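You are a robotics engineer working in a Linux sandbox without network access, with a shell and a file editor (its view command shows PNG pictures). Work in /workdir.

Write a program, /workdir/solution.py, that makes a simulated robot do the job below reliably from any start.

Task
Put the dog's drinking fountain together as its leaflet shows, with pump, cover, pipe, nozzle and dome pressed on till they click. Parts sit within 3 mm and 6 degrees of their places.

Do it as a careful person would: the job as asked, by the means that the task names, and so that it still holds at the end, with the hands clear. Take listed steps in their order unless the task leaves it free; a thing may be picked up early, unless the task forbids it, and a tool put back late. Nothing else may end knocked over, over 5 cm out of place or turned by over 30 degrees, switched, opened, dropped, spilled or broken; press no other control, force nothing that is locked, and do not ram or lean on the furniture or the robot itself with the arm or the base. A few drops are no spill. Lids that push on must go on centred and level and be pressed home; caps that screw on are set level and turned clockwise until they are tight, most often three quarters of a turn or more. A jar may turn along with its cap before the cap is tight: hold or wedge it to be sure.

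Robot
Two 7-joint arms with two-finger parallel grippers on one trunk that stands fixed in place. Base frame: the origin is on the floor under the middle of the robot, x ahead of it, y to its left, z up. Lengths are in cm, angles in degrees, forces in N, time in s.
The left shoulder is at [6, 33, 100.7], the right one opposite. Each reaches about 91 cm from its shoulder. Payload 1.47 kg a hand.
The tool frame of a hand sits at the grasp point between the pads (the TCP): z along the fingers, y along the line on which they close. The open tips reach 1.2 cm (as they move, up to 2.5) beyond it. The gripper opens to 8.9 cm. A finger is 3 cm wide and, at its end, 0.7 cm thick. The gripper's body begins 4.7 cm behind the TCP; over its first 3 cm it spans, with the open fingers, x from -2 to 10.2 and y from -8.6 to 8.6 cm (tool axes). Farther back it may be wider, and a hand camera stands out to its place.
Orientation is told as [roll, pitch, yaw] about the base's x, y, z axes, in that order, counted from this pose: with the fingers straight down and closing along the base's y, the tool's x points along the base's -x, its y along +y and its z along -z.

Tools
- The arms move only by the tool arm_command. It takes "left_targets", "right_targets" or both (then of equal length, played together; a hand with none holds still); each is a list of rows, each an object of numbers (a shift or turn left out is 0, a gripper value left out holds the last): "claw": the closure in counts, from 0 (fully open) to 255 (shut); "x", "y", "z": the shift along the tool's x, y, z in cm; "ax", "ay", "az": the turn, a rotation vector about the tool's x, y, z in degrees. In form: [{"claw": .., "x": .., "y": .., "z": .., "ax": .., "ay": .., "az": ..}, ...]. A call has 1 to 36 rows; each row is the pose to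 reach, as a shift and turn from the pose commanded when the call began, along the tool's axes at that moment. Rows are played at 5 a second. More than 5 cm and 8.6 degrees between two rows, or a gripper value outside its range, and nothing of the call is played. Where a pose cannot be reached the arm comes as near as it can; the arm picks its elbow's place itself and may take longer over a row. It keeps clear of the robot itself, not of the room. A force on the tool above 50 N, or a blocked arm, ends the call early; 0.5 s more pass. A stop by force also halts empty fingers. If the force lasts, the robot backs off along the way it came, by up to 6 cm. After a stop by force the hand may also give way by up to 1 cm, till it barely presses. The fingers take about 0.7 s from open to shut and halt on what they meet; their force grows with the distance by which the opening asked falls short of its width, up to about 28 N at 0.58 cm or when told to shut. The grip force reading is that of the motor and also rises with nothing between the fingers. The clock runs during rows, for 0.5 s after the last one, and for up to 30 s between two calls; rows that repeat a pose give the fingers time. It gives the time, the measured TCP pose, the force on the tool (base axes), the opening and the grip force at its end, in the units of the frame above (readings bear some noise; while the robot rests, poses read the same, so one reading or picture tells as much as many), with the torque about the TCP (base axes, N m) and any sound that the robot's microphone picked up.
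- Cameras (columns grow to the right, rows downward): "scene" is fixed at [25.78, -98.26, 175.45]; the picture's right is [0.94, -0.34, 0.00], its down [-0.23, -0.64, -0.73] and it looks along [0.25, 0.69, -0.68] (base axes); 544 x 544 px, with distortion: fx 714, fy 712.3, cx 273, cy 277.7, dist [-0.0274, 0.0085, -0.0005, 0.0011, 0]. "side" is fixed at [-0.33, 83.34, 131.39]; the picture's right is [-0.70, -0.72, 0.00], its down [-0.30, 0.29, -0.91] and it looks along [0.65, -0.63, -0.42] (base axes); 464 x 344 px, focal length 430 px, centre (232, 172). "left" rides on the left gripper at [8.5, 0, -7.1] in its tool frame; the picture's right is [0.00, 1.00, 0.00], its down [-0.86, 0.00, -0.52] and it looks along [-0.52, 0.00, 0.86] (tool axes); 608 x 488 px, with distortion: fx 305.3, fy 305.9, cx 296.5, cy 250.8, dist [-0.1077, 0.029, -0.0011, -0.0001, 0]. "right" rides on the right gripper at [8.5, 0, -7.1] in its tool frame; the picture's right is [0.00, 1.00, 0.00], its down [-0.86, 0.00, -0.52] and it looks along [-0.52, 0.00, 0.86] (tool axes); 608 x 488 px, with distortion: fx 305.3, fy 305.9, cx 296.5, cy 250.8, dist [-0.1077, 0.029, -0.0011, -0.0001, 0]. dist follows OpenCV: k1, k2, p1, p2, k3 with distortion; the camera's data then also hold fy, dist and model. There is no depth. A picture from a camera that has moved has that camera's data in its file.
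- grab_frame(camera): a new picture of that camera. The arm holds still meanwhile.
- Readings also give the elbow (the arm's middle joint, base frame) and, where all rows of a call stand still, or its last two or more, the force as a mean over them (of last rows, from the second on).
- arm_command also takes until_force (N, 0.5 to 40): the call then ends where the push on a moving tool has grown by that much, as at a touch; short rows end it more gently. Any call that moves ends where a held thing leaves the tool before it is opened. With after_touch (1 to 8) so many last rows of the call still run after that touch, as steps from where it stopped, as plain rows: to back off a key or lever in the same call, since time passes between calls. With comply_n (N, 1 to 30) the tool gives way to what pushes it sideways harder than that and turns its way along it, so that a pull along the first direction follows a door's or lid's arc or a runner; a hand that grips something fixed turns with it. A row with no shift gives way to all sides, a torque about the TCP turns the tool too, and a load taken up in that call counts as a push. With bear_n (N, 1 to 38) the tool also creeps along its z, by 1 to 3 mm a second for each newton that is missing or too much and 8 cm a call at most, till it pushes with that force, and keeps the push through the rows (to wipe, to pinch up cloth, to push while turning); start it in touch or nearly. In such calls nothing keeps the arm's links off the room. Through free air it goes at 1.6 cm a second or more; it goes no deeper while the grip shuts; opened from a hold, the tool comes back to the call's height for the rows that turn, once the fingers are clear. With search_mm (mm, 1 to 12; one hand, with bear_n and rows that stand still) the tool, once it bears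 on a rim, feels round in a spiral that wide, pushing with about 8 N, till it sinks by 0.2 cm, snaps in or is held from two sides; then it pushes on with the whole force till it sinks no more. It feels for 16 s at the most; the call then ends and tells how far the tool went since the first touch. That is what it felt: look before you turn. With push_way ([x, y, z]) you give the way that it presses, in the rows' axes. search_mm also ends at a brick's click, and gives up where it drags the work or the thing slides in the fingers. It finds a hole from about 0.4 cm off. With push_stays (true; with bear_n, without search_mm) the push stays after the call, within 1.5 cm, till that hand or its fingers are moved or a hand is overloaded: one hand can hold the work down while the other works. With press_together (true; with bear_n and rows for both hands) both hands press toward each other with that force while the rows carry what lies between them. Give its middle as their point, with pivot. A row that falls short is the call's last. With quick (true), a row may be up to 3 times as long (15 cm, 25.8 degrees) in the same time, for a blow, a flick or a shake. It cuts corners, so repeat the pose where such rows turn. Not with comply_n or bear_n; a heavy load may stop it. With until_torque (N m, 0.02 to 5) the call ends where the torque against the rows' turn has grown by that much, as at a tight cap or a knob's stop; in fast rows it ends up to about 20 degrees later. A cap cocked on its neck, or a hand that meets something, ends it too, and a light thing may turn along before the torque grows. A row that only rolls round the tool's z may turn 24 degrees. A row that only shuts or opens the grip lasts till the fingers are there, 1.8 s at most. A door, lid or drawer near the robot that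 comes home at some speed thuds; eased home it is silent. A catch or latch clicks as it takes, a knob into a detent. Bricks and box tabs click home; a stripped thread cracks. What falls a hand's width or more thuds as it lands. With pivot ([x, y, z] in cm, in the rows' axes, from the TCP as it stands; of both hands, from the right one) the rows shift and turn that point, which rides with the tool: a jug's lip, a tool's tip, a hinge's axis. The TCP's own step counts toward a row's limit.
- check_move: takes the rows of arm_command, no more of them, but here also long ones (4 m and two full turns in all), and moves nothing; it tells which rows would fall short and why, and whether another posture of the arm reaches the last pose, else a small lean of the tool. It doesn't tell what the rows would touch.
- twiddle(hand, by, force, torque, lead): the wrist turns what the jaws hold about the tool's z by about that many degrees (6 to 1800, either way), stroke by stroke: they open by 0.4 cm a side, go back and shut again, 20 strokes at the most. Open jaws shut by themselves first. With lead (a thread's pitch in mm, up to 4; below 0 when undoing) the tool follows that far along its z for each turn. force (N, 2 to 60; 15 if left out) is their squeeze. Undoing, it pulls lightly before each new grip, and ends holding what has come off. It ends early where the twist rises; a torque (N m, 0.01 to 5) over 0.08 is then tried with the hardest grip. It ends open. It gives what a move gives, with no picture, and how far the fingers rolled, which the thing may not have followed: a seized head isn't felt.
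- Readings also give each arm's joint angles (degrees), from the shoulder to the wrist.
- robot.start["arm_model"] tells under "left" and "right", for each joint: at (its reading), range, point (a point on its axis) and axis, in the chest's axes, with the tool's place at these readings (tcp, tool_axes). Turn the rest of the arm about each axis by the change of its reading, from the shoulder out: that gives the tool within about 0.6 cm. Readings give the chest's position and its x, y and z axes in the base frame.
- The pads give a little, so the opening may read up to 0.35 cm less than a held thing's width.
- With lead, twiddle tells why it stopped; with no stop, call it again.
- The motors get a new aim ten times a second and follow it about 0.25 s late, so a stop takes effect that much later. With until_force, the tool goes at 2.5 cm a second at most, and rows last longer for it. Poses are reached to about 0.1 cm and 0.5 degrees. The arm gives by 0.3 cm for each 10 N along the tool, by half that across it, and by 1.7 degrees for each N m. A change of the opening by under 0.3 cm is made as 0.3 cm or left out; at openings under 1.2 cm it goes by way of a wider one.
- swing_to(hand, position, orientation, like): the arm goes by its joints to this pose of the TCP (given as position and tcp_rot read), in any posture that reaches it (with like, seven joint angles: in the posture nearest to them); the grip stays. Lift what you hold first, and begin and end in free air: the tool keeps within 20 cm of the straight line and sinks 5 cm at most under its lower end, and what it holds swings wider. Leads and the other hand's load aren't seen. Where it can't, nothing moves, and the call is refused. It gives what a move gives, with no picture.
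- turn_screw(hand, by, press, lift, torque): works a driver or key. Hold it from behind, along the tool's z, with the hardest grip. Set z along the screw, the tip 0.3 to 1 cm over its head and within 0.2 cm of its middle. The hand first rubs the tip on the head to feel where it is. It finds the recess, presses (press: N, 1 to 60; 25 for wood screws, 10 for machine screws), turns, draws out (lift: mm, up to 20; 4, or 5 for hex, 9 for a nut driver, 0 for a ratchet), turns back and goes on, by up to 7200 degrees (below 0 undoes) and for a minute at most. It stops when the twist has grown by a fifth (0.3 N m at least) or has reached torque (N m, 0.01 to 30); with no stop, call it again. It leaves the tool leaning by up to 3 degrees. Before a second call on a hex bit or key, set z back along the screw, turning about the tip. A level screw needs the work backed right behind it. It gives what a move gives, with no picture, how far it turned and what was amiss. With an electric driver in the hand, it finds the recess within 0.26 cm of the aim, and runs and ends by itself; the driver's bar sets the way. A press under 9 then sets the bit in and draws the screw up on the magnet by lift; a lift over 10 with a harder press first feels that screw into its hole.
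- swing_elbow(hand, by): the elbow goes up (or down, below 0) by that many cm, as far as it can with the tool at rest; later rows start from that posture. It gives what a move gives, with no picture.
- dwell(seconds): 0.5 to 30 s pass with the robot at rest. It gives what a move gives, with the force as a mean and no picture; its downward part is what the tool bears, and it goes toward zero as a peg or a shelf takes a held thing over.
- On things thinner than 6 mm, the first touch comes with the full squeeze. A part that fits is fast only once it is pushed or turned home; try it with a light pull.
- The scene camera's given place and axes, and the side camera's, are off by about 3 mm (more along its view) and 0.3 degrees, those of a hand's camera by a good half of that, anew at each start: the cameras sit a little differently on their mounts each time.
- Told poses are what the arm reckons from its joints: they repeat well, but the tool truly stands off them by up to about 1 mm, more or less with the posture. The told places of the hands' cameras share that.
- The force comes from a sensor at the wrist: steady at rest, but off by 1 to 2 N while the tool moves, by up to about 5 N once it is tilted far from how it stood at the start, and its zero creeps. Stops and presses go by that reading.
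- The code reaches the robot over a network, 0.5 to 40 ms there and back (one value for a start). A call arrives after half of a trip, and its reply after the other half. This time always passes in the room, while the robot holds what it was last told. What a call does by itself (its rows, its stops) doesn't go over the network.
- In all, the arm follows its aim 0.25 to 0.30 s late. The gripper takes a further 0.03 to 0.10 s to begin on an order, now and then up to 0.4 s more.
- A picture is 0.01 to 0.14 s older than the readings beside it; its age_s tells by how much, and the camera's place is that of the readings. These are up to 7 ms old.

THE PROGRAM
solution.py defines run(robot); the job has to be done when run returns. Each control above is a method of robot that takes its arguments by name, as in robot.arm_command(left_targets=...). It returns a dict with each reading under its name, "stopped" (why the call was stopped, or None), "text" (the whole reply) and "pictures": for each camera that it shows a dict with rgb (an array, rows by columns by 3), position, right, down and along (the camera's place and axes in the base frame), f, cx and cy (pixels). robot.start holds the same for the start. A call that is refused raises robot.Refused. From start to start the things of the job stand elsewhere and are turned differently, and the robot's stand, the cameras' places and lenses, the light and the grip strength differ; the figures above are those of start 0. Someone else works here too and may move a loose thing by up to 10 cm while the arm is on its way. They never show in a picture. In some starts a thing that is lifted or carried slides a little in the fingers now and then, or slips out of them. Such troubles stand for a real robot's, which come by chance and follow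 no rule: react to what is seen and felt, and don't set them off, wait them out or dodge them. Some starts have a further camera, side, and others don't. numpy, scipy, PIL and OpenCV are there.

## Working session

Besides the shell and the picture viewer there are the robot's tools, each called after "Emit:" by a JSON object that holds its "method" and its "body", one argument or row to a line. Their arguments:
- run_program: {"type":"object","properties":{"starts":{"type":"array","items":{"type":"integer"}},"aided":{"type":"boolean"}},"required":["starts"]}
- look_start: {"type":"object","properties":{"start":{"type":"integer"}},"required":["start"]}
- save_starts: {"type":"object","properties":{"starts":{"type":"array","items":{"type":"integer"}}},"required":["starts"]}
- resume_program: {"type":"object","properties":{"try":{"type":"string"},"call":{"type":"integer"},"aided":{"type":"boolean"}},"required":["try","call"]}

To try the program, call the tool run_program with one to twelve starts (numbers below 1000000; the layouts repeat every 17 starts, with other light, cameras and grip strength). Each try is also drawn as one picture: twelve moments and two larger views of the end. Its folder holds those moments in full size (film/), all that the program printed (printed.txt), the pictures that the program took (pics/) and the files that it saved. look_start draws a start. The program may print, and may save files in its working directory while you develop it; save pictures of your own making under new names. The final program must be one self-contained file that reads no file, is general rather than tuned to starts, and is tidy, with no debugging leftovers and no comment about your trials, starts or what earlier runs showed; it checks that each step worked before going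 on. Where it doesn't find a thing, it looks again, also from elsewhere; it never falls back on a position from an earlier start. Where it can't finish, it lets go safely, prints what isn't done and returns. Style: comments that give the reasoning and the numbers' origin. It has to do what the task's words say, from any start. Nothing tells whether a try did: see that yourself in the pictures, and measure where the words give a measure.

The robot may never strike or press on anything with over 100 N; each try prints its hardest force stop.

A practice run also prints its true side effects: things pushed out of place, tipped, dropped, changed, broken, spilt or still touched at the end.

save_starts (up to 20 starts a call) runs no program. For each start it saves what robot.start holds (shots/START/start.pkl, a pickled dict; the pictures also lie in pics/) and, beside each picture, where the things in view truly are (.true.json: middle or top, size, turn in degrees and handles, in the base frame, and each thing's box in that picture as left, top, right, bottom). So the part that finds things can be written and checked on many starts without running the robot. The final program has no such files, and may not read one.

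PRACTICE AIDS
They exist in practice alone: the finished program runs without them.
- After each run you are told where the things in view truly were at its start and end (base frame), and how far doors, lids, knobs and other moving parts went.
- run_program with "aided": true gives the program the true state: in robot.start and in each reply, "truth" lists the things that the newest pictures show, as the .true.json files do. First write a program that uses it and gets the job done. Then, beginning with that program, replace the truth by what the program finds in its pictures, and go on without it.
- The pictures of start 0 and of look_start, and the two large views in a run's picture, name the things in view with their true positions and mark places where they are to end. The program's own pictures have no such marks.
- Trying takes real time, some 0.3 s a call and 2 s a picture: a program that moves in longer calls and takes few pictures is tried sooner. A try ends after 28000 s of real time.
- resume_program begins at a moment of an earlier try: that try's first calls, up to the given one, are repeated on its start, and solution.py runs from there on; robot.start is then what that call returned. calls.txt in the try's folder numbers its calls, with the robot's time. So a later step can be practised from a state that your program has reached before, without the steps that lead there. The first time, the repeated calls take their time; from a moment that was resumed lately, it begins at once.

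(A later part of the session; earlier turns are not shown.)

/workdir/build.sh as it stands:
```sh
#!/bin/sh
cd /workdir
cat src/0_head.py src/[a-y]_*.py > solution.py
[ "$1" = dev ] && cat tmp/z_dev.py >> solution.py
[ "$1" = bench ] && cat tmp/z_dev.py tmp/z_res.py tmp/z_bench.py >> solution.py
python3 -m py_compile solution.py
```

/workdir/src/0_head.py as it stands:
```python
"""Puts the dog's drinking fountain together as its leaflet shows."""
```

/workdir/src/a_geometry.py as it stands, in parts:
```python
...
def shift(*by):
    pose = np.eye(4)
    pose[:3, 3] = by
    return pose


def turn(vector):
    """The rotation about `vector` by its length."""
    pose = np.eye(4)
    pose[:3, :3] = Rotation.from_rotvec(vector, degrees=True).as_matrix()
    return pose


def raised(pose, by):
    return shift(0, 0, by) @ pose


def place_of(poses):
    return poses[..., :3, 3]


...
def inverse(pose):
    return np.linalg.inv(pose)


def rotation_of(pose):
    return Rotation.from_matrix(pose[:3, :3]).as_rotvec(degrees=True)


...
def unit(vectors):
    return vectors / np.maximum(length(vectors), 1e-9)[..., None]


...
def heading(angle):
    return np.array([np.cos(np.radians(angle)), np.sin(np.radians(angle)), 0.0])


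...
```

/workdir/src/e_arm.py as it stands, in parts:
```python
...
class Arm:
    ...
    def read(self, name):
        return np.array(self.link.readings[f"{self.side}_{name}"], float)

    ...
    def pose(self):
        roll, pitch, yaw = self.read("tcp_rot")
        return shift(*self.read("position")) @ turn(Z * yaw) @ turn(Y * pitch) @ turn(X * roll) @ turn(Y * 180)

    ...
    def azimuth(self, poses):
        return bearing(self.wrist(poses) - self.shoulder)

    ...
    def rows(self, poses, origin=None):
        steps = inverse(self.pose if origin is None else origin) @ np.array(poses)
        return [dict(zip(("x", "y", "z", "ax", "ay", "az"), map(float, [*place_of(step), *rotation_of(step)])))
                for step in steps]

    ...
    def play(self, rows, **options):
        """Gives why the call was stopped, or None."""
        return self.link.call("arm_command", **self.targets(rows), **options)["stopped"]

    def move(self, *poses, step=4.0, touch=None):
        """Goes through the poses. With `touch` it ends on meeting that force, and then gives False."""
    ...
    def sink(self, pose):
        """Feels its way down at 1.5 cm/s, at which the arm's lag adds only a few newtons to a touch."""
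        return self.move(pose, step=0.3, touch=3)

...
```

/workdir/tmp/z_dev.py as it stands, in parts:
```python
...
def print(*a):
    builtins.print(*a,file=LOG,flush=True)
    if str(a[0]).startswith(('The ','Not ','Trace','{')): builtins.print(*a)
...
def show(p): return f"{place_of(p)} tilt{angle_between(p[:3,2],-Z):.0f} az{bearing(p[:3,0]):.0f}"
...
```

```bash
cd /workdir; grep -n "pic[0-9]\|The \|!!" runs/018_start26/log.txt | head -40; head -80 runs/018_start26/calls.txt | cut -c1-150 | tail -45
```

```text
1: pic1 left t15 [ 51.86  51.97 105.23] tilt39 az-0 w8.88
2: pic2 left t18 [ 51.91  29.98 105.07] tilt39 az-0 w8.88
3: pic3 left t20 [ 51.79   7.95 105.22] tilt39 az-0 w8.88
4: pic4 right t28 [ 51.84 -52.14 105.71] tilt39 az-0 w8.88
5: pic5 right t30 [ 51.94 -29.88 105.29] tilt39 az-0 w8.88
6: pic6 right t33 [ 51.74  -8.05 105.19] tilt39 az-0 w8.88
21: pic7 left t70 [49.2  41.98 91.24] tilt39 az0 w8.88
29: pic8 left t92 [ 55.53 -20.86  87.42] tilt10 az-45 w8.84
32: pic9 left t96 [ 55.58 -21.03  80.63] tilt10 az-45 w4.92
36: pic10 left t104 [66.42 -0.56 85.82] tilt10 az-30 w3.37
40: pic11 left t109 [69.48 -2.35 80.82] tilt10 az-30 w3.37
62:  !! t141 left heard=snap stopped=None [69.53 -2.45 80.52] tilt9 az-30 w1.49
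66: pic12 left t144 [69.39 -2.52 81.43] tilt8 az-30 w1.39
67:The 38 N: noz [ 19.9   9.3 -12.9] tilt 90 pipe z79.1 tilt 0 clicks 1
68:The pump: its top is +0.3 cm off.
69: pic13 right t156 [62.31 -2.53 89.07] tilt39 az-0 w8.88
71: pic14 left t166 [46.81 49.99 91.76] tilt39 az1 w8.88
73: pic15 left t170 [64.91 50.01 88.53] tilt39 az-0 w8.88
75: pic16 left t174 [46.83 29.96 87.46] tilt39 az-0 w8.84
77: pic17 left t179 [64.94 30.02 87.12] tilt39 az-0 w8.88
79: pic18 left t184 [46.74 10.04 87.28] tilt39 az-0 w8.88
81: pic19 left t188 [64.92  9.91 87.15] tilt39 az0 w8.88
83: pic20 right t199 [ 46.88 -10.05  89.63] tilt39 az0 w8.88
85: pic21 right t204 [64.9  -9.91 87.86] tilt39 az-0 w8.88
87: pic22 right t209 [ 46.86 -30.01  87.35] tilt39 az-0 w8.88
89: pic23 right t213 [ 64.92 -29.95  87.09] tilt39 az1 w8.88
91: pic24 right t217 [ 46.84 -50.04  87.14] tilt39 az-0 w8.88
93:  !! MOVE right 12 from [ 46.84 -50.04  87.14] tilt39 az-0 [-112.2   17.8   69.3  139.5 -119.1  -13.3   74.7] to [ 65.51 -73.82  87.15] tilt39 az0 at [ 64.08 -72.02  87.23] tilt39 az-0 [ -43.3   70.9   -7.4   26.  -140.7  -58.3  122.5] t: 221.9 | right hand out of reach, approached as far as the arm can: row 12 (row 12: the arm is stretched; short by 2.3 cm and 0.0 degrees) | right joints allow a turn about the tool's z of: [60.0, -300.0]
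94:The pump: the arm fell short of its aim.
36 96.2 s grab_frame
37 98.3 s arm_command
38 99.6 s arm_command
39 100.9 s arm_command
40 101.0 s check_move
41 104.3 s arm_command
42 104.3 s grab_frame
43 106.7 s arm_command
44 109.4 s arm_command
45 109.4 s grab_frame
46 110.8 s arm_command
47 112.4 s arm_command
48 113.1 s arm_command
49 113.8 s arm_command
50 114.6 s arm_command
51 116.3 s arm_command
52 117.2 s arm_command
53 118.4 s arm_command
54 118.5 s check_move
55 120.6 s arm_command
56 121.5 s arm_command
57 122.8 s arm_command
58 126.7 s arm_command
59 128.2 s arm_command
60 129.0 s arm_command
61 129.7 s arm_command
62 130.4 s arm_command
63 131.2 s arm_command
64 131.9 s arm_command
65 132.6 s arm_command
66 133.4 s arm_command
67 134.1 s arm_command
68 135.8 s arm_command
69 136.7 s arm_command
70 137.5 s arm_command
71 139.3 s arm_command
72 141.2 s arm_command
73 142.1 s arm_command
74 142.8 s arm_command
75 143.6 s arm_command
76 144.3 s arm_command
77 144.3 s grab_frame
78 149.4 s arm_command
79 150.9 s arm_command
80 156.0 s arm_command
```

```bash
cd /workdir; sed -n 28,68p runs/018_start26/log.txt
```

```text
ROUTE pump left [ 55.52 -20.87  77.96] tilt10 az-45 -> seat
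 pic8 left t92 [ 55.53 -20.86  87.42] tilt10 az-45 w8.84
  confirm pump True 0.68 [ 55.22 -20.65  75.62] lean0 e[ 0.12 -0.05  0.02] a0.0
   lower free=True off[ 0.03 -0.04  0.01] q[ 34.  61.  27.  58. -28.  57.  14.]
 pic9 left t96 [ 55.58 -21.03  80.63] tilt10 az-45 w4.92
  confirm pump True 0.68 [ 55.08 -20.67  75.62] lean0 e[-0.02 -0.07  0.02] a0.0
   lower free=True off[-0.01  0.06  0.02] q[ 34.  62.  26.  60. -29.  53.  15.]
   grip 0.0 -> 3.37 27.6N F[-0.2 -0.6  0.4]
 pic10 left t104 [66.42 -0.56 85.82] tilt10 az-30 w3.37
  hold 0.59 d[0.06 0.03 0.04] r[-0. -0. -0.] e[-0.05  0.02  0.01] a0.9
  stack True 0.66 [69.1  -2.21 77.15] e[-0.   -0.01  0.05] a0.0 top e[-0.   -0.01  0.05] a0.0
   lower free=True off[ 0.01  0.03 -0.01] q[ 15.  58.  25.  62. -25.  55.  11.]
 pic11 left t109 [69.48 -2.35 80.82] tilt10 az-30 w3.37
  hold 0.56 d[-0.04 -0.   -0.02] r[-0.  0. -0.] e[-0.02 -0.06  0.03] a0.9
  stack True 0.65 [69.08 -2.2  77.15] e[-0.02  0.    0.05] a0.0 top e[-0.02  0.    0.05] a0.0
   sink free=False off[-0.04  0.01  0.5 ]
     nudge d[-0.01  0.01 -0.28] r0.6 F[1.5 0.  0.4] c[-0.09  0.05 -0.4 ]
     nudge d[ 0.01 -0.02 -0.29] r0.5 F[-0.3  0.1  5.3] c[-0.08  0.06 -0.77]
     nudge d[ 0.01 -0.03 -0.29] r0.3 F[0.2 0.7 6.3] c[-0.11  0.07 -0.89]
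     nudge d[ 0.03 -0.08 -0.16] r0.3 F[-0.1  1.5  0.4] c[ 0.01 -0.03 -0.29]
  INSERT True h0.24
   lower free=True off[ 0.06 -0.05  0.07] q[ 17.  61.  24.  55. -23.  60.   9.]
   sink free=False off[ 0.04 -0.04  1.03]
     nudge d[-0.03  0.02 -0.01] r0.3 F[ 0.5 -0.2  3.6] c[-0.1   0.05 -0.45]
     nudge d[-0.03  0.   -0.02] r0.3 F[-0.5  0.9  8.8] c[-0.16  0.09 -0.9 ]
     nudge d[-0.01  0.01 -0.03] r0.2 F[-1.   1.9 13.3] c[-0.25  0.16 -1.35]
     nudge d[-0.01  0.02 -0.03] r0.5 F[-1.5  1.7 18.4] c[-0.35  0.25 -1.8 ]
     nudge d[-0.05  0.07 -0.07] r0.3 F[-0.7  0.6 22.2] c[-0.47  0.32 -2.25]
     nudge d[ 0.    0.04 -0.06] r0.4 F[-1.8  2.1 25.7] c[-0.51  0.32 -2.57]
     nudge d[-0.04  0.06 -0.1 ] r0.2 F[-1.6  1.7 26.5] c[-0.57  0.35 -2.69]
     nudge d[-0.08  0.08 -0.12] r0.0 F[-1.2  1.3 27.4] c[-0.59  0.35 -2.81]
     nudge d[-0.13  0.08 -0.02] r0.2 F[0.9 0.8 1.5] c[-0.12  0.1  -0.11]
  FEEL 0.21 clicks=0 t137
   sink free=False off[ 0.05 -0.01  1.23]
  !! t141 left heard=snap stopped=None [69.53 -2.45 80.52] tilt9 az-30 w1.49
     nudge d[-0.07  0.08 -0.1 ] r1.3 F[-6.4  3.9 34.3] c[0. 0. 0.] 38
    1.9 t: 141.2 | heard: snap
     nudge d[-0.07  0.08 -0.1 ] r1.3 F[-6.1  3.8 34.3] c[0. 0. 0.]
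 pic12 left t144 [69.39 -2.52 81.43] tilt8 az-30 w1.39
The 38 N: noz [ 19.9   9.3 -12.9] tilt 90 pipe z79.1 tilt 0 clicks 1
The pump: its top is +0.3 cm off.
```

```bash
cd /workdir; python3 tmp/mkres.py 018_start26 11 126.7; cat > tmp/z_bench.py <<'E'

def rep(arm,p0,f0,tag,t0):
    o=arm.link.readings
    builtins.print(f"{tag} d{place_of(arm.pose)-place_of(p0)} r{rotation_of(arm.pose@inverse(p0))} F{(arm.read('ft_force')-f0).round(1)} dt{o['t']-t0:.1f} clicks {arm.link.clicks} {o['stopped']}")
def bench(job):
    arm=job.arms[0]; p0=arm.pose; f0=arm.read('ft_force'); inward=-heading(arm.azimuth(p0)); builtins.print('inward',inward,show(p0))
    def push(n,rows,share,tag,trim=np.eye(4)):
        t0=arm.link.readings['t']; way=unit(inward*share-Z)@arm.pose[:3,:3]
        try: arm.play(arm.rows([trim@arm.pose])*rows,bear_n=n,push_way=[float(x) for x in way])
        except Trouble as e: builtins.print(e)
        rep(arm,p0,f0,f'{tag} {n}',t0)
    def again():
        arm.move(raised(p0,1)); rep(arm,p0,f0,'up',0); arm.sink(raised(p0,-1)); rep(arm,p0,f0,'touch',0)
    for n in (8,14,20,26,32,38,38): push(n,3,0.15,'staged')
    for n in (20,1,1): push(n,3,0.15,'ease')
    again()
    for n in (8,14,20,26,32,38,38):
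        back=turn(0.7*rotation_of(p0@inverse(arm.pose))); trim=shift(*place_of(arm.pose)+0.02*(arm.read('ft_force')-f0)*(1,1,0)-0.7*(place_of(arm.pose)-place_of(p0))*(1,1,0))@back@shift(*-place_of(arm.pose))
        push(n,3,0.15,'trimmed',trim)
    push(1,6,0.15,'ease')
    again()
    push(38,12,0.15,'long'); push(1,6,0.15,'ease')
    again()
    push(38,12,0.08,'long .08'); push(1,6,0.08,'ease')
    arm.move(raised(p0,2))
E
./build.sh bench
```

```text
(no output)
```

Emit:
{"method": "resume_program", "body": {
  "try": "018_start26",
  "call": 58,
  "aided": true
}}

```text
start 26: the program ran to its end; ended at 169 s after 29 calls; force stops 0; side effects: none; picture: runs/019_start26/film.png
truly, at the start (base frame, cm): fountain basin middle [69.1, -2.2, 77.1], turned -88.0 degrees; impeller middle [56.1, 42.0, 75.3], turned -116.0 degrees; foam sleeve middle [54.1, -35.9, 75.7], turned -49.0 degrees; slotted tower middle [67.3, 36.5, 78.0], turned -15.0 degrees; filter holder middle [76.1, 18.1, 75.5], turned -63.0 degrees; charcoal filter middle [70.5, -24.8, 74.9], turned -81.0 degrees; charcoal filter middle [69.0, -48.5, 74.9], turned 21.0 degrees; steel drinking plate middle [86.6, -37.8, 75.2], turned 139.0 degrees; pump middle [55.1, -20.6, 75.6], turned -9.0 degrees; pump cover middle [57.9, -27.0, 75.6], turned -163.0 degrees; riser pipe middle [54.7, 24.9, 79.1], turned -90.0 degrees; nozzle middle [74.6, 34.2, 75.3], turned 154.0 degrees; splash dome middle [49.9, 7.5, 75.0], turned -158.0 degrees; peg stand middle [54.7, 24.9, 75.9], turned -90.0 degrees
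truly, at the end (base frame, cm): fountain basin middle [69.1, -2.2, 77.1], turned -88.0 degrees; impeller middle [56.1, 42.0, 75.3], turned -116.0 degrees; foam sleeve middle [54.1, -35.9, 75.7], turned -49.0 degrees; slotted tower middle [67.3, 36.5, 78.0], turned -15.0 degrees; filter holder middle [76.1, 18.1, 75.5], turned -63.0 degrees; charcoal filter middle [70.5, -24.8, 74.9], turned -81.0 degrees; charcoal filter middle [69.0, -48.5, 74.9], turned 21.0 degrees; steel drinking plate middle [86.6, -37.8, 75.2], turned 139.0 degrees; pump middle [69.1, -2.2, 76.2], turned 6.0 degrees; pump cover middle [57.9, -27.0, 75.6], turned -163.0 degrees; riser pipe middle [54.7, 24.9, 79.1], turned -90.0 degrees; nozzle middle [74.6, 34.2, 75.3], turned 154.0 degrees; splash dome middle [49.9, 7.5, 75.0], turned -158.0 degrees; fountain leaflet middle [98.8, -1.3, 87.3], turned -89.0 degrees; peg stand middle [54.7, 24.9, 75.9], turned -90.0 degrees
.5] dt1.1 clicks 1 None
ease 1 d[-0.08  0.06 -0.77] r[-0.37 -0.25 -0.23] F[ 1.1 -0.4  4.6] dt1.1 clicks 1 None
ease 1 d[-0.12  0.05 -0.76] r[-0.27 -0.07 -0.33] F[1.6 0.2 2.5] dt1.2 clicks 1 None
up d[-0.08  0.04  0.85] r[-0.31  0.06  0.16] F[-0.1 -0.2  0. ] dt139.1 clicks 1 None
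touch d[-0.01 -0.02 -0.79] r[0.19 0.12 0.21] F[ 0.1 -0.4  0.8] dt141.3 clicks 1 stopped in row 7 (left hand): the force on the tool changed by as much as was asked; the commanded pose now lies on the row's line, as far along as the tool got
trimmed 8 d[ 0.   -0.02 -0.79] r[ 0.   0.  -0.2] F[-2.3  0.6  7.5] dt1.1 clicks 1 None
trimmed 14 d[-0.01 -0.01 -0.79] r[-0.15 -0.26 -0.2 ] F[-2.4  0.6 12.1] dt1.2 clicks 1 None
trimmed 20 d[-0.01 -0.02 -0.79] r[-0.15 -0.26  0.3 ] F[-3.9  1.4 19.9] dt1.1 clicks 1 None
trimmed 26 d[-0.02 -0.02 -0.79] r[-0.34 -0.38 -0.01] F[-4.3  1.4 24.6] dt1.1 clicks 1 None
trimmed 32 d[-0.03 -0.02 -0.79] r[-0.26 -0.66  0.11] F[-4.6  1.  31.5] dt1.2 clicks 1 None
trimmed 38 d[-0.04 -0.04 -0.8 ] r[-0.13 -0.62  0.13] F[-3.5  1.1 36.9] dt1.1 clicks 1 None
trimmed 38 d[-0.01  0.01 -0.78] r[-0.05 -0.09 -0.1 ] F[-3.   1.2  4.1] dt1.6 clicks 1 stopped in row 3 (left hand): the arm was blocked (hand on something outside); the commanded pose is now the measured one
ease 1 d[ 0.02  0.   -0.77] r[-0.2  -0.35 -0.1 ] F[-0.4  0.   0.7] dt1.8 clicks 1 None
up d[ 0.02 -0.06  1.06] r[ 0.05  0.09 -0.  ] F[0.  0.1 0.2] dt152.4 clicks 1 None
touch d[ 0.05  0.04 -0.78] r[ 0.1   0.17 -0.  ] F[-0.4  0.2  1. ] dt154.6 clicks 1 stopped in row 7 (left hand): the force on the tool changed by as much as was asked; the commanded pose now lies on the row's line, as far along as the tool got
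long 38 d[ 0.01  0.05 -0.79] r[-0.4  -0.69  0.1 ] F[-13.5   7.2  41.2] dt3.0 clicks 1 None
ease 1 d[ 0.07 -0.03 -0.77] r[ 0.09 -0.05  0.01] F[-0.6  0.8  2.3] dt1.7 clicks 1 None
up d[0.04 0.01 0.95] r[ 0.04 -0.14  0.01] F[-0.1  0.3  0.6] dt160.2 clicks 1 None
touch d[-0.02 -0.01 -0.77] r[ 0.09 -0.05  0.01] F[-0.3  0.4  0.7] dt162.4 clicks 1 stopped in row 7 (left hand): the force on the tool changed by as much as was asked; the commanded pose now lies on the row's line, as far along as the tool got
long .08 38 d[-0.01 -0.01 -0.79] r[-0.32 -0.16  0.27] F[-15.5   9.4  39.5] dt3.0 clicks 1 None
ease 1 d[ 0.   -0.01 -0.77] r[-0.12  0.19  0.07] F[-0.6  0.5  2.6] dt1.7 clicks 1 None
{'arm_command': 123.9} real 124 cpu 1 mounts [array([-0.04,  0.11, -0.05]), array([-0.27,  0.04, -0.08])] level 74.02025373976556
```

```bash
cd /workdir; head -14 runs/019_start26/printed.txt
```

```text
inward [-0.87  0.49 -0.  ] [69.74 -2.6  81.28] tilt8 az-30
staged 8 d[-0.13  0.04 -0.65] r[-0.1  -0.17 -0.  ] F[ 0.4 -0.4  3.8] dt1.2 clicks 0 None
staged 14 d[-0.08  0.03 -0.65] r[-0.47 -0.42 -0.33] F[-1.4  1.7 12.3] dt1.2 clicks 0 None
staged 20 d[-0.06  0.04 -0.67] r[-0.57 -0.59 -0.33] F[-3.3  2.7 19.7] dt1.1 clicks 0 None
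staged 26 d[-0.05  0.06 -0.68] r[-0.71 -0.63 -0.34] F[-5.3  3.4 25.5] dt1.2 clicks 0 None
staged 32 d[-0.06  0.06 -0.68] r[-0.81 -0.8  -0.24] F[-6.6  4.2 31.9] dt1.1 clicks 0 None
staged 38 d[-0.1   0.07 -0.78] r[-0.81 -0.8  -0.24] F[-10.3   6.2  38.6] dt1.1 clicks 1 None
staged 38 d[-0.1   0.07 -0.78] r[-0.81 -0.8  -0.24] F[-9.9  6.8 40.8] dt1.2 clicks 1 None
ease 20 d[-0.1   0.06 -0.78] r[-0.52 -0.51 -0.23] F[-6.1  4.5 25.5] dt1.1 clicks 1 None
ease 1 d[-0.08  0.06 -0.77] r[-0.37 -0.25 -0.23] F[ 1.1 -0.4  4.6] dt1.1 clicks 1 None
ease 1 d[-0.12  0.05 -0.76] r[-0.27 -0.07 -0.33] F[1.6 0.2 2.5] dt1.2 clicks 1 None
up d[-0.08  0.04  0.85] r[-0.31  0.06  0.16] F[-0.1 -0.2  0. ] dt139.1 clicks 1 None
touch d[-0.01 -0.02 -0.79] r[0.19 0.12 0.21] F[ 0.1 -0.4  0.8] dt141.3 clicks 1 stopped in row 7 (left hand): the force on the tool changed by as much as was asked; the commanded pose now lies on the row's line, as far along as the tool got
trimmed 8 d[ 0.   -0.02 -0.79] r[ 0.   0.  -0.2] F[-2.3  0.6  7.5] dt1.1 clicks 1 None
```

```bash
cd /workdir; for s in 0 3 8 30 2 10 15 5 7 16 1; do echo "== $s"; grep "^The" runs/018_start$s/log.txt | cut -c1-150 | head -9; done; sed -n '/The variant/,/The pressed/p' runs/018_start3/log.txt | cut -c1-140
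```

```text
== 0
The variant 0 [74.61 12.42 88.41] tilt50 az-15
The inhand [-0.08  0.08  0.14]
The in hand: noz [0.  0.  0.5] tilt 0 pipe z83.5 tilt 0 clicks 3
The feel 0.16 [76.44 11.9  94.  ] tilt16 az-15
The pressed: noz [0. 0. 0.] tilt 1 pipe z83.5 tilt 0 clicks 4
The dome is at its height and has borne the full force, but a click has not been heard.
The fountain is put together.
== 3
The 38 N: noz [  4.8  24.4 -12.9] tilt 90 pipe z79.1 tilt 0 clicks 1
The variant 0 [64.62  2.33 88.45] tilt50 az-30
The inhand [-0.03 -0.02  0.6 ]
The worked [-0.08 -0.02  0.49]
The in hand: noz [-0.1  0.   0.5] tilt 1 pipe z83.5 tilt 0 clicks 3
The feel 0.09 [66.5   1.16 93.99] tilt8 az-30
The pressed: noz [0.  0.  0.1] tilt 3 pipe z83.5 tilt 0 clicks 4
The fountain is put together.
== 8
The nozzle: the peg stand is no longer where it was.
The nozzle: the peg stand is no longer where it was.
== 30
The variant 1 [67.13 -2.72 88.35] tilt50 az-135
The inhand [0.04 0.18 0.45]
The worked [0.01 0.2  0.34]
The in hand: noz [0.  0.  0.5] tilt 1 pipe z83.5 tilt 0 clicks 3
The feel 0.15 [68.54 -1.73 93.98] tilt16 az-30
The pressed: noz [-0.1  0.1  0.1] tilt 4 pipe z83.5 tilt 0 clicks 4
The fountain is put together.
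== 2
The variant 1 [70.56  8.   88.42] tilt40 az90
The inhand [0.01 0.1  0.62]
The worked [0.03 0.09 0.52]
The in hand: noz [ 0.  -0.1  0.5] tilt 0 pipe z83.5 tilt 0 clicks 3
The feel 0.5 [70.99  6.02 94.41] tilt16 az-15
The pressed: noz [-0.1  0.   0.4] tilt 3 pipe z83.5 tilt 0 clicks 3
The 38 N: noz [-0.1  0.   0.1] tilt 6 pipe z83.5 tilt 0 clicks 4
The fountain is put together.
== 10
The 38 N: noz [ -0.6   7.  -12.1] tilt 90 pipe z79.1 tilt 0 clicks 1
The nozzle: the impeller is no longer where it was.
The variant 1 [63.5   2.82 88.39] tilt50 az-30
The inhand [ 0.01 -0.05  0.57]
The worked [-0.06  0.03  0.17]
The in hand: noz [0.  0.  0.1] tilt 1 pipe z83.5 tilt 0 clicks 4
The feel 0.08 [64.94  1.92 93.82] tilt0 az-30
The pressed: noz [-0.1  0.   0.1] tilt 1 pipe z83.5 tilt 0 clicks 4
The dome is at its height and has borne the full force, but a click has not been heard.
== 15
The variant 1 [63.07  6.6  88.15] tilt60 az30
The inhand [0.04 0.05 0.09]
The in hand: noz [ 0.  -0.1  0.5] tilt 1 pipe z83.5 tilt 0 clicks 3
The feel 0.07 [64.83  7.65 93.85] tilt16 az30
The pressed: noz [ 0.  -0.1  0.1] tilt 3 pipe z83.5 tilt 0 clicks 4
The fountain is put together.
== 5
The 38 N: noz [  9.4  -3.7 -12.9] tilt 125 pipe z79.1 tilt 0 clicks 1
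The nozzle: there is no way to bring it to its place.
The nozzle: there is no way to bring it to its place.
== 7
The 38 N: noz [ -4.8   7.6 -12.4] tilt 67 pipe z79.1 tilt 0 clicks 1
The riser pipe: stopped in row 7 (left hand): the held thing left the tool; the commanded pose is now the measured one.
The riser pipe: there is no way to bring it to its place.
== 16
The pump: the dome is no longer where it was.
The pump: the dome is no longer where it was.
== 1
The 38 N: noz [ -8.3  31.  -12.9] tilt 90 pipe z83.7 tilt 1 clicks 2
The riser pipe: its top is +0.4 cm off.
The riser pipe: it is nowhere to be seen.
The variant 0 [64.62  2.33 88.45] tilt50 az-30
   sink free=False off[-0.01  0.03  1.02]
  touch [-0.01  0.03  1.02]
     nudge d[-0.03 -0.02 -0.01] r0.5 F[0.5 0.1 3.8] c[-0.1   0.05 -0.45]
     nudge d[-0.05 -0.01 -0.08] r0.7 F[ 0.3 -0.4  7. ] c[-0.19  0.1  -0.9 ]
     nudge d[-0.04 -0.05 -0.36] r0.5 F[0.9 0.2 9.3] c[-0.26  0.14 -1.35]
     nudge d[ 0.   -0.07 -0.39] r0.4 F[-0.3  0.6 13. ] c[-0.25  0.14 -1.66]
     nudge d[ 0.   -0.05 -0.41] r0.2 F[-0.3  0.8 13.1] c[-0.27  0.16 -1.78]
     nudge d[-0.01 -0.04 -0.42] r0.3 F[-0.4  0.4 14.7] c[-0.3   0.19 -1.91]
     nudge d[-0.02 -0.05 -0.42] r0.5 F[-0.1  0.1  0.1] c[-0.03 -0.03 -0.41]
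The inhand [-0.03 -0.02  0.6 ]
     nudge d[-0.04  0.01 -0.03] r1.0 F[ 0.7 -0.1  9.8] c[-0.22  0.11 -1.  ]
     nudge d[-0.09 -0.13 -0.05] r4.3 F[0.8 0.3 8.3] c[-0.28  0.01 -1.  ]
     nudge d[-0.14 -0.21 -0.05] r7.7 F[1.5 0.3 9.1] c[-0.34 -0.09 -1.  ]
     nudge d[-0.1  -0.06 -0.09] r4.3 F[ 0.8 -0.9  9.3] c[-0.27  0.01 -1.  ]
     nudge d[-0.08 -0.02 -0.09] r1.1 F[ 0.6 -0.1  9.8] c[-0.21  0.11 -1.  ]
     nudge d[-0.01  0.07 -0.07] r4.0 F[0.3 0.4 9.8] c[-0.14  0.2  -1.  ]
     nudge d[ 0.11  0.18 -0.09] r7.9 F[-0.3  1.2 10.8] c[-0.08  0.3  -1.  ]
     nudge d[ 0.04  0.05 -0.1 ] r4.1 F[0.7 1.  9.3] c[-0.14  0.2  -1.  ]
     nudge d[-0.05 -0.01 -0.11] r0.9 F[1.3 0.5 9.4] c[-0.19  0.1  -1.  ]
     nudge d[-0.05  0.   -0.11] r0.9 F[1.  0.3 0. ] c[-0.02 -0.03 -0.11]
The worked [-0.08 -0.02  0.49]
 pic25 left t279 [64.54  2.31 88.94] tilt51 az-31 w2.6
The in hand: noz [-0.1  0.   0.5] tilt 1 pipe z83.5 tilt 0 clicks 3
   lower free=True off[-0.04  0.01  0.06] q[ 43.  41. -24.  69.  18.  65. -11.]
   sink free=False off[-0.04 -0.02  1.42]
     nudge d[-0.05  0.04 -0.01] r0.5 F[ 0.2 -0.3  4. ] c[-0.1   0.05 -0.45]
     nudge d[-0.03  0.05 -0.01] r0.5 F[-0.4 -0.2  9.4] c[-0.16  0.07 -0.9 ]
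     nudge d[-0.02 -0.01 -0.02] r0.3 F[-0.7  0.1 13.5] c[-0.25  0.08 -1.35]
     nudge d[-0.03  0.03 -0.05] r0.5 F[-0.7  0.3 18.3] c[-0.34  0.14 -1.8 ]
     nudge d[-0.03  0.05 -0.09] r0.4 F[-1.7  0.8 22.8] c[-0.43  0.17 -2.25]
     nudge d[-0.15  0.06 -0.14] r0.1 F[-1.8  1.  24.9] c[-0.49  0.17 -2.53]
     nudge d[-0.1   0.05 -0.15] r0.1 F[-2.2  1.5 26.6] c[-0.44  0.16 -2.67]
  !! t295 left heard=snap stopped=None [66.55  1.11 92.46] tilt8 az-30 w0.0
     nudge d[-0.07  0.05 -0.47] r0.1 F[-1.6  1.1 24.1] c[-0.43  0.17 -2.79]
     nudge d[-0.11  0.1  -0.43] r0.6 F[-0.1 -0.5  0.1] c[-0.1   0.06 -0.46]
  FEEL 0.09 clicks=4 t297
The feel 0.09 [66.5   1.16 93.99] tilt8 az-30
 pic26 left t297 [66.5   1.16 93.99] tilt8 az-30 w0.0
The pressed: noz [0.  0.  0.1] tilt 3 pipe z83.5 tilt 0 clicks 4
```

```bash
cd /workdir; ls runs/018_start0 runs/018_start0/film | head -40; sed -n '/ROUTE dome/,$p' runs/018_start0/log.txt | cut -c1-150;  sed -n '/ROUTE dome/,$p' runs/018_start10/log.txt | cut -c1-150
```

```text
runs/018_start0:
calls.txt
film
film.png
log.pkl
log.txt
pics
printed.txt
solution.py

runs/018_start0/film:
00_0s.png
01_20s.png
02_73s.png
03_93s.png
04_111s.png
05_142s.png
06_168s.png
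07_212s.png
08_254s.png
09_298s.png
10_368s.png
11_412s.png
ROUTE dome left [74.12 36.94 76.78] tilt19 az0 -> seat
 pic26 left t288 [74.04 36.86 87.45] tilt19 az0 w8.88
  confirm dome True 0.87 [73.8  36.97 75.03] lean0 e[-0.   -0.03  0.03] a0.0
   lower free=True off[ 0.04 -0.03 -0.04] q[-14.  42.  12.  94. -14.  26.   5.]
 pic27 left t293 [74.   36.94 79.23] tilt19 az0 w6.27
  confirm dome True 0.84 [73.76 37.08 75.03] lean0 e[-0.04  0.08  0.03] a0.0
   lower free=True off[ 0.01 -0.01 -0.02] q[-14.  45.  11.  94. -14.  23.   5.]
   grip 0.0 -> 4.8 27.3N F[ 0.2  0.5 -0.1]
 pic28 left t301 [71.97 13.16 94.1 ] tilt19 az-15 w4.8
  hold 0.61 d[-0.03  0.03 -0.02] r[0. 0. 0.] e[-0.02 -0.01 -0.05] a0.1
  stack True 0.67 [76.01 12.01 77.16] e[-0.09 -0.09  0.06] a0.0 top e[-0.09 -0.09  0.03] a1.0
   lower free=True off[-0.    0.09  0.02] q[  6.  42.  17.  69. -16.  52.  10.]
 pic29 left t304 [76.2  12.08 93.8 ] tilt19 az-15 w4.8
  hold 0.65 d[ 0.03 -0.05  0.02] r[-0.  0. -0.] e[0.06 0.04 0.04] a0.0
  stack True 0.64 [76.03 12.06 77.16] e[-0.07 -0.04  0.06] a0.0 top e[-0.07 -0.04  0.03] a1.0
   sink free=False off[ 0.04 -0.02  0.94]
     nudge d[-0.09  0.04 -0.39] r0.1 F[ 1.   1.1 -0.5] c[-0.1   0.03 -0.4 ]
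     nudge d[-0.06 -0.01 -0.67] r0.3 F[1.2 2.3 1.7] c[-0.09  0.05 -0.83]
     nudge d[-0.07  0.03 -0.68] r0.2 F[1.8 1.6 3.8] c[-0.06  0.1  -1.12]
     nudge d[-0.05  0.03 -0.68] r0.3 F[1.3 1.4 5. ] c[-0.06  0.14 -1.27]
     nudge d[-0.02  0.02 -0.7 ] r0.3 F[0.3 1.8 7.1] c[-0.06  0.18 -1.39]
     nudge d[-0.06 -0.01 -0.68] r0.2 F[1.1 2.1 0.4] c[-0.02  0.02 -0.7 ]
  INSERT True h0.16
   lower free=True off[-0.03  0.03 -0.03] q[  7.  46.  17.  61. -15.  59.   8.]
   sink free=False off[-0.04 -0.02  1.07]
     nudge d[-0.04  0.04 -0.01] r0.3 F[0.5 0.  4. ] c[-0.11  0.03 -0.45]
     nudge d[-0.04  0.02 -0.02] r0.6 F[ 0.3 -0.1  8.1] c[-0.17  0.04 -0.9 ]
     nudge d[-0.03  0.01 -0.04] r0.3 F[-0.2  0.5 11.8] c[-0.24  0.05 -1.35]
  !! t324 left heard=snap stopped=None [76.38 12.01 93.68] tilt17 az-15 w0.0
     nudge d[-0.07  0.09 -0.12] r0.6 F[ 0.3  0.1 15.8] c[-0.33  0.09 -1.8 ]
     nudge d[-0.05  0.1  -0.1 ] r0.6 F[0.2 0.  0.5] c[-0.08  0.1  -0.12]
  FEEL 0.17 clicks=5 t327
   sink free=False off[ 0.02 -0.03  1.06]
     nudge d[-0.24  0.09 -0.03] r2.4 F[ 0.6  0.1 30.7] c[0. 0. 0.] 38
    1.8 t: 331.3
     nudge d[-0.24  0.1  -0.03] r2.4 F[ 0.7  0.1 30.6] c[0. 0. 0.]
  !! t333 left heard=pop stopped=None [76.11 12.09 93.65] tilt15 az-15 w0.0
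  !! t334 left heard=snap stopped=None [76.23 12.06 93.66] tilt15 az-15 w0.0
   sink free=False off[ 0.02 -0.01  1.06]
  !! t339 left heard=pop stopped=None [76.07 12.12 93.68] tilt19 az-15 w0.0
     nudge d[-0.34  0.08  0.  ] r2.3 F[ 2.6 -0.5 28.6] c[0. 0. 0.] 38
    1.8 t: 339.3 | heard: pop
     nudge d[-0.35  0.08 -0.01] r2.2 F[ 2.6 -0.1 28.7] c[0. 0. 0.]
   lower free=True off[-0.02  0.03 -0.01] q[  8.  46.  15.  61. -14.  59.   8.]
   sink free=False off[-0.02 -0.03  0.94]
     nudge d[-0.04  0.01  0.  ] r0.3 F[0.4 0.4 6.5] c[-0.11  0.03 -0.45]
     nudge d[-0.08  0.03  0.01] r0.4 F[ 1.1 -0.2  8.2] c[-0.18  0.07 -0.9 ]
     nudge d[-0.04  0.03  0.01] r0.4 F[ 1.   0.2 12.1] c[-0.21  0.07 -1.35]
     nudge d[-0.04  0.03  0.  ] r0.4 F[ 0.5  0.2 17.1] c[-0.27  0.09 -1.8 ]
  !! t351 left heard=snap stopped=None [76.41 11.95 93.67] tilt17 az-15 w0.0
     nudge d[-0.06  0.04  0.  ] r0.3 F[ 0.2  0.  20.6] c[-0.33  0.1  -2.25]
     nudge d[-0.1   0.05  0.01] r0.4 F[-0.1  0.1  0.5] c[-0.08  0.06  0.  ]
  FEEL 0.15 clicks=5 t353
   sink free=False off[0.08 0.06 0.99]
     nudge d[-0.24  0.06  0.  ] r2.4 F[ 0.9  0.  30.7] c[0. 0. 0.] 38
    1.8 t: 357.8
     nudge d[-0.24  0.06  0.  ] r2.4 F[ 0.7 -0.2 30.6] c[0. 0. 0.]
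  !! t360 left heard=pop stopped=None [76.13 12.03 93.65] tilt15 az-15 w0.0
   sink free=False off[ 0.06 -0.06  1.  ]
     nudge d[-0.33  0.06 -0.02] r2.2 F[ 2.6 -0.5 28.7] c[0. 0. 0.] 38
    1.8 t: 365.8
     nudge d[-0.34  0.06 -0.02] r2.2 F[ 2.3 -0.4 28.9] c[0. 0. 0.]
   lower free=True off[-0.01  0.08 -0.03] q[  9.  46.  14.  61. -13.  59.   8.]
   sink free=False off[0.02 0.06 0.96]
     nudge d[-0.05  0.01 -0.01] r0.3 F[ 0.7 -0.2  5.1] c[-0.11  0.03 -0.45]
     nudge d[-0.03  0.02 -0.01] r0.6 F[ 0.1 -0.1  8.6] c[-0.16  0.05 -0.9 ]
     nudge d[-0.05  0.   -0.02] r0.1 F[ 1.3 -0.6 12.5] c[-0.25  0.07 -1.35]
     nudge d[-0.05  0.   -0.02] r0.4 F[ 0.2 -0.2 17.3] c[-0.29  0.09 -1.8 ]
     nudge d[-0.06 -0.01 -0.04] r0.4 F[ 0.6 -0.2 20.8] c[-0.35  0.11 -2.25]
  !! t378 left heard=snap stopped=None [76.48 12.   93.65] tilt17 az-15 w0.0
     nudge d[-0.03  0.   -0.04] r0.6 F[-0.6  0.1 24.5] c[-0.39  0.14 -2.67]
     nudge d[-0.04 -0.01 -0.01] r0.5 F[0.2 0.  1.9] c[-0.06  0.02 -0.04]
  FEEL 0.15 clicks=5 t380
   sink free=False off[ 0.02 -0.01  1.15]
  !! t385 left heard=pop stopped=None [76.29 11.95 93.66] tilt19 az-15 w0.0
     nudge d[-0.19  0.07 -0.03] r2.4 F[ 1.5 -0.4 30.6] c[0. 0. 0.] 38
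    1.8 t: 384.9 | heard: pop
  !! t386 left heard=snap stopped=None [76.27 11.95 93.66] tilt19 az-15 w0.0
     nudge d[-0.21  0.07 -0.03] r2.4 F[ 1.  -0.5 30.7] c[0. 0. 0.]
  !! t387 left heard=pop stopped=None [76.22 12.   93.65] tilt15 az-15 w0.0
   sink free=False off[ 0.05 -0.01  1.18]
     nudge d[-0.36  0.11 -0.06] r2.4 F[ 2.7  0.  29.2] c[0. 0. 0.] 38
    1.8 t: 394.4
     nudge d[-0.35  0.13 -0.06] r2.4 F[ 2.1 -0.4 29.4] c[0. 0. 0.]
The dome is at its height and has borne the full force, but a click has not been heard.
The fountain is put together.
SWING left [-21.2 -33.6  -8.9 128.7  -4.6  84.2   1.8] [ 133.8   33.6 -170.9  128.6    5.4   84.2   -9.3] 4.2 None
SWING left [ 133.8   33.6 -170.9  128.6    5.4   84.2   -9.3] [-33.4 -33.1  -0.2 128.8   0.4  83.8  -3.8] 5.3 None
{'arm_command': 1616.6, 'grab_frame': 51.4, 'check_move': 38.7, 'swing_to': 35.8} real 2132 cpu 99 mounts [array([-0.12, -0.09,  0.04]), array([-0.14,
ROUTE dome left [83.08 14.41 76.85] tilt27 az-15 -> seat cpu3
 pic27 left t297 [83.1  14.52 87.48] tilt27 az-15 w8.89
  confirm dome True 0.88 [83.29 14.27 75.05] lean0 e[-0.01  0.07  0.05] a0.0
   lower free=True off[-0.01 -0.04  0.01] q[ -2.  66.  28.  59. -38.  35.  16.]
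 pic28 left t302 [83.16 14.26 79.35] tilt27 az-15 w6.27
  confirm dome True 0.87 [83.28 14.24 75.05] lean0 e[-0.02  0.04  0.05] a0.0
   lower free=True off[0.03 0.   0.04] q[ -2.  69.  27.  58. -38.  33.  16.]
   grip 0.0 -> 4.75 27.7N F[-0.5 -0.2  0.6]
 pic29 left t311 [61.04  4.28 94.09] tilt27 az-30 w4.75
  hold 0.70 d[0.1  0.02 0.06] r[0. 0. 0.] e[ 0.04 -0.06 -0.04] a0.2
  stack True 0.70 [64.96  1.94 77.17] e[-0.04 -0.06  0.07] a0.0 top e[ 0.07 -0.06 -0.05] a1.0
   lower free=True off[-0.04  0.04  0.07] q[-11.  30.  44. 101. -33.  33.  19.]
 pic30 left t313 [64.73  2.13 93.95] tilt27 az-30 w4.75
  hold 0.64 d[-0.02 -0.04 -0.01] r[-0.  0. -0.] e[ 0.02 -0.06  0.02] a0.3
  stack True 0.66 [64.96  1.94 77.17] e[-0.04 -0.06  0.07] a0.0 top e[ 0.07 -0.06 -0.05] a1.0
   sink free=False off[ 0.08 -0.05  0.32]
     nudge d[-0.04  0.01 -0.02] r0.3 F[ 0.6 -0.2  4.5] c[-0.09  0.05 -0.4 ]
     nudge d[-0.09  0.04 -0.05] r0.4 F[0.6 0.  5.8] c[-0.1   0.05 -0.52]
     nudge d[-0.06  0.03 -0.05] r0.2 F[ 0.6 -0.1  6.2] c[-0.11  0.06 -0.64]
     nudge d[-0.13  0.09 -0.02] r0.2 F[ 0.3 -0.4  1.1] c[-0.06  0.03 -0.05]
  INSERT True h0.20
   lower free=True off[ 0.01 -0.01 -0.02] q[  2.  42.  41.  72. -29.  68.  12.]
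   sink free=False off[ 0.04 -0.06  1.04]
     nudge d[-0.11  0.02 -0.01] r0.4 F[ 1.2 -0.5  5.2] c[-0.1   0.05 -0.45]
     nudge d[-0.04  0.05 -0.04] r0.3 F[-0.5  0.2  9.6] c[-0.1   0.08 -0.9 ]
     nudge d[-0.08  0.   -0.07] r0.5 F[-0.2  0.9 14.5] c[-0.17  0.1  -1.35]
     nudge d[-0.02  0.04 -0.11] r0.4 F[-0.3  0.7 18.3] c[-0.21  0.16 -1.8 ]
  !! t332 left heard=snap stopped=None [65.57  1.53 93.5 ] tilt8 az-30 w0.0
     nudge d[-0.04  0.   -0.21] r0.2 F[-0.2  0.9 23. ] c[-0.28  0.2  -2.25]
     nudge d[-0.06  0.02 -0.18] r0.3 F[0.6 0.  1.6] c[-0.06  0.01 -0.21]
  FEEL 0.06 clicks=5 t334
   sink free=False off[0.02 0.02 1.1 ]
     nudge d[-0.17  0.02 -0.01] r1.7 F[ 0.   0.8 34.7] c[0. 0. 0.] 38
    1.8 t: 338.6
     nudge d[-0.17  0.02 -0.01] r1.7 F[-0.1  0.8 34.4] c[0. 0. 0.]
  !! t340 left heard=pop stopped=None [65.26  1.66 93.5 ] tilt7 az-30 w0.0
  !! t341 left heard=snap stopped=None [65.29  1.77 93.51] tilt7 az-30 w0.0
   sink free=False off[0.06 0.03 1.14]
  !! t346 left heard=pop stopped=None [65.21  1.69 93.49] tilt10 az-30 w0.0
     nudge d[-0.35  0.1  -0.07] r1.7 F[ 3.2 -0.1 33.1] c[0. 0. 0.] 38
    1.7 t: 346.5 | heard: pop
  !! t348 left heard=snap stopped=None [65.2   1.69 93.49] tilt10 az-30 w0.0
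     nudge d[-0.36  0.1  -0.07] r1.7 F[ 3.4 -0.1 33.4] c[0. 0. 0.]
  !! t349 left heard=pop stopped=None [65.27  1.74 93.52] tilt6 az-30 w0.0
   lower free=True off[-0.03  0.08  0.07] q[  3.  41.  38.  72. -26.  67.  11.]
   sink free=False off[0.01 0.01 0.89]
     nudge d[-0.07  0.02 -0.02] r0.2 F[0.7 0.1 4.5] c[-0.1   0.05 -0.45]
     nudge d[-0.05 -0.02 -0.03] r0.4 F[0.1 0.6 9.7] c[-0.13  0.09 -0.9 ]
  !! t356 left heard=snap stopped=None [65.59  1.6  93.55] tilt8 az-30 w0.0
     nudge d[ 0.01  0.   -0.01] r0.5 F[-0.3  0.6 14.9] c[-0.19  0.17 -1.35]
     nudge d[-0.03  0.04  0.01] r0.3 F[0.2 0.2 0.5] c[ 0.01 -0.   -0.01]
  FEEL 0.10 clicks=5 t358
   sink free=False off[ 0.04 -0.05  1.03]
     nudge d[-0.19 -0.01 -0.03] r1.9 F[ 0.8  1.7 33.5] c[0. 0. 0.] 38
    1.8 t: 362.3
     nudge d[-0.21  0.   -0.03] r2.0 F[ 1.2  1.4 33.3] c[0. 0. 0.]
  !! t364 left heard=pop stopped=None [65.33  1.75 93.52] tilt7 az-30 w0.0
   sink free=False off[ 0.01 -0.07  1.01]
     nudge d[-0.26  0.15 -0.02] r1.6 F[ 2.8 -0.9 32.5] c[0. 0. 0.] 38
    1.7 t: 370.4
     nudge d[-0.27  0.16 -0.02] r1.6 F[ 3.1 -0.9 32.5] c[0. 0. 0.]
   lower free=True off[-0.09  0.01 -0.12] q[  4.  40.  36.  73. -24.  66.  10.]
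   sink free=False off[0.04 0.02 0.9 ]
     nudge d[-0.05  0.01 -0.02] r0.2 F[0.3 0.  3.7] c[-0.1   0.05 -0.45]
     nudge d[-0.03 -0.01 -0.02] r0.5 F[-0.3  0.4  9.8] c[-0.15  0.1  -0.9 ]
     nudge d[-0.06 -0.02 -0.03] r0.5 F[-0.1  0.4 14.2] c[-0.24  0.16 -1.35]
  !! t380 left heard=snap stopped=None [65.55  1.59 93.54] tilt8 az-30 w0.0
     nudge d[-0.06 -0.02 -0.03] r0.5 F[-0.2  0.2 19.7] c[-0.29  0.23 -1.8 ]
     nudge d[-0.05  0.   -0.01] r0.7 F[-0.3  0.3  0.4] c[-0.08 -0.01 -0.03]
  FEEL 0.09 clicks=5 t382
   sink free=False off[ 0.02 -0.05  1.17]
     nudge d[-0.16  0.03 -0.04] r1.9 F[ 0.9  1.4 34. ] c[0. 0. 0.] 38
    1.7 t: 386.7
     nudge d[-0.16  0.03 -0.04] r1.9 F[ 1.1  1.3 34. ] c[0. 0. 0.]
  !! t388 left heard=pop stopped=None [65.27  1.78 93.52] tilt8 az-30 w0.0
   sink free=False off[0.06 0.   1.14]
     nudge d[-0.26  0.11 -0.05] r1.6 F[ 3.  -0.5 32.2] c[0. 0. 0.] 38
    1.8 t: 394.5
     nudge d[-0.26  0.11 -0.05] r1.6 F[ 2.7 -0.3 32.4] c[0. 0. 0.]
The dome is at its height and has borne the full force, but a click has not been heard.
The fountain is put together.
SWING right [ -9.9 -34.4 -16.6 127.7  -9.1  85.6   7. ] [ 133.6   33.1 -170.6  127.9    5.5   85.    -8.8] 4.5 None
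SWING right [ 133.6   33.1 -170.6  127.9    5.5   85.    -8.8] [-33.3 -32.7   0.  128.1   0.2  84.6  -3. ] 4.8 None
{'arm_command': 1681.1, 'grab_frame': 49.6, 'check_move': 136.5, 'swing_to': 38.0} real 2322 cpu 119 mounts [array([-0.12, -0.06, -0.03]), array([ 0.4
```

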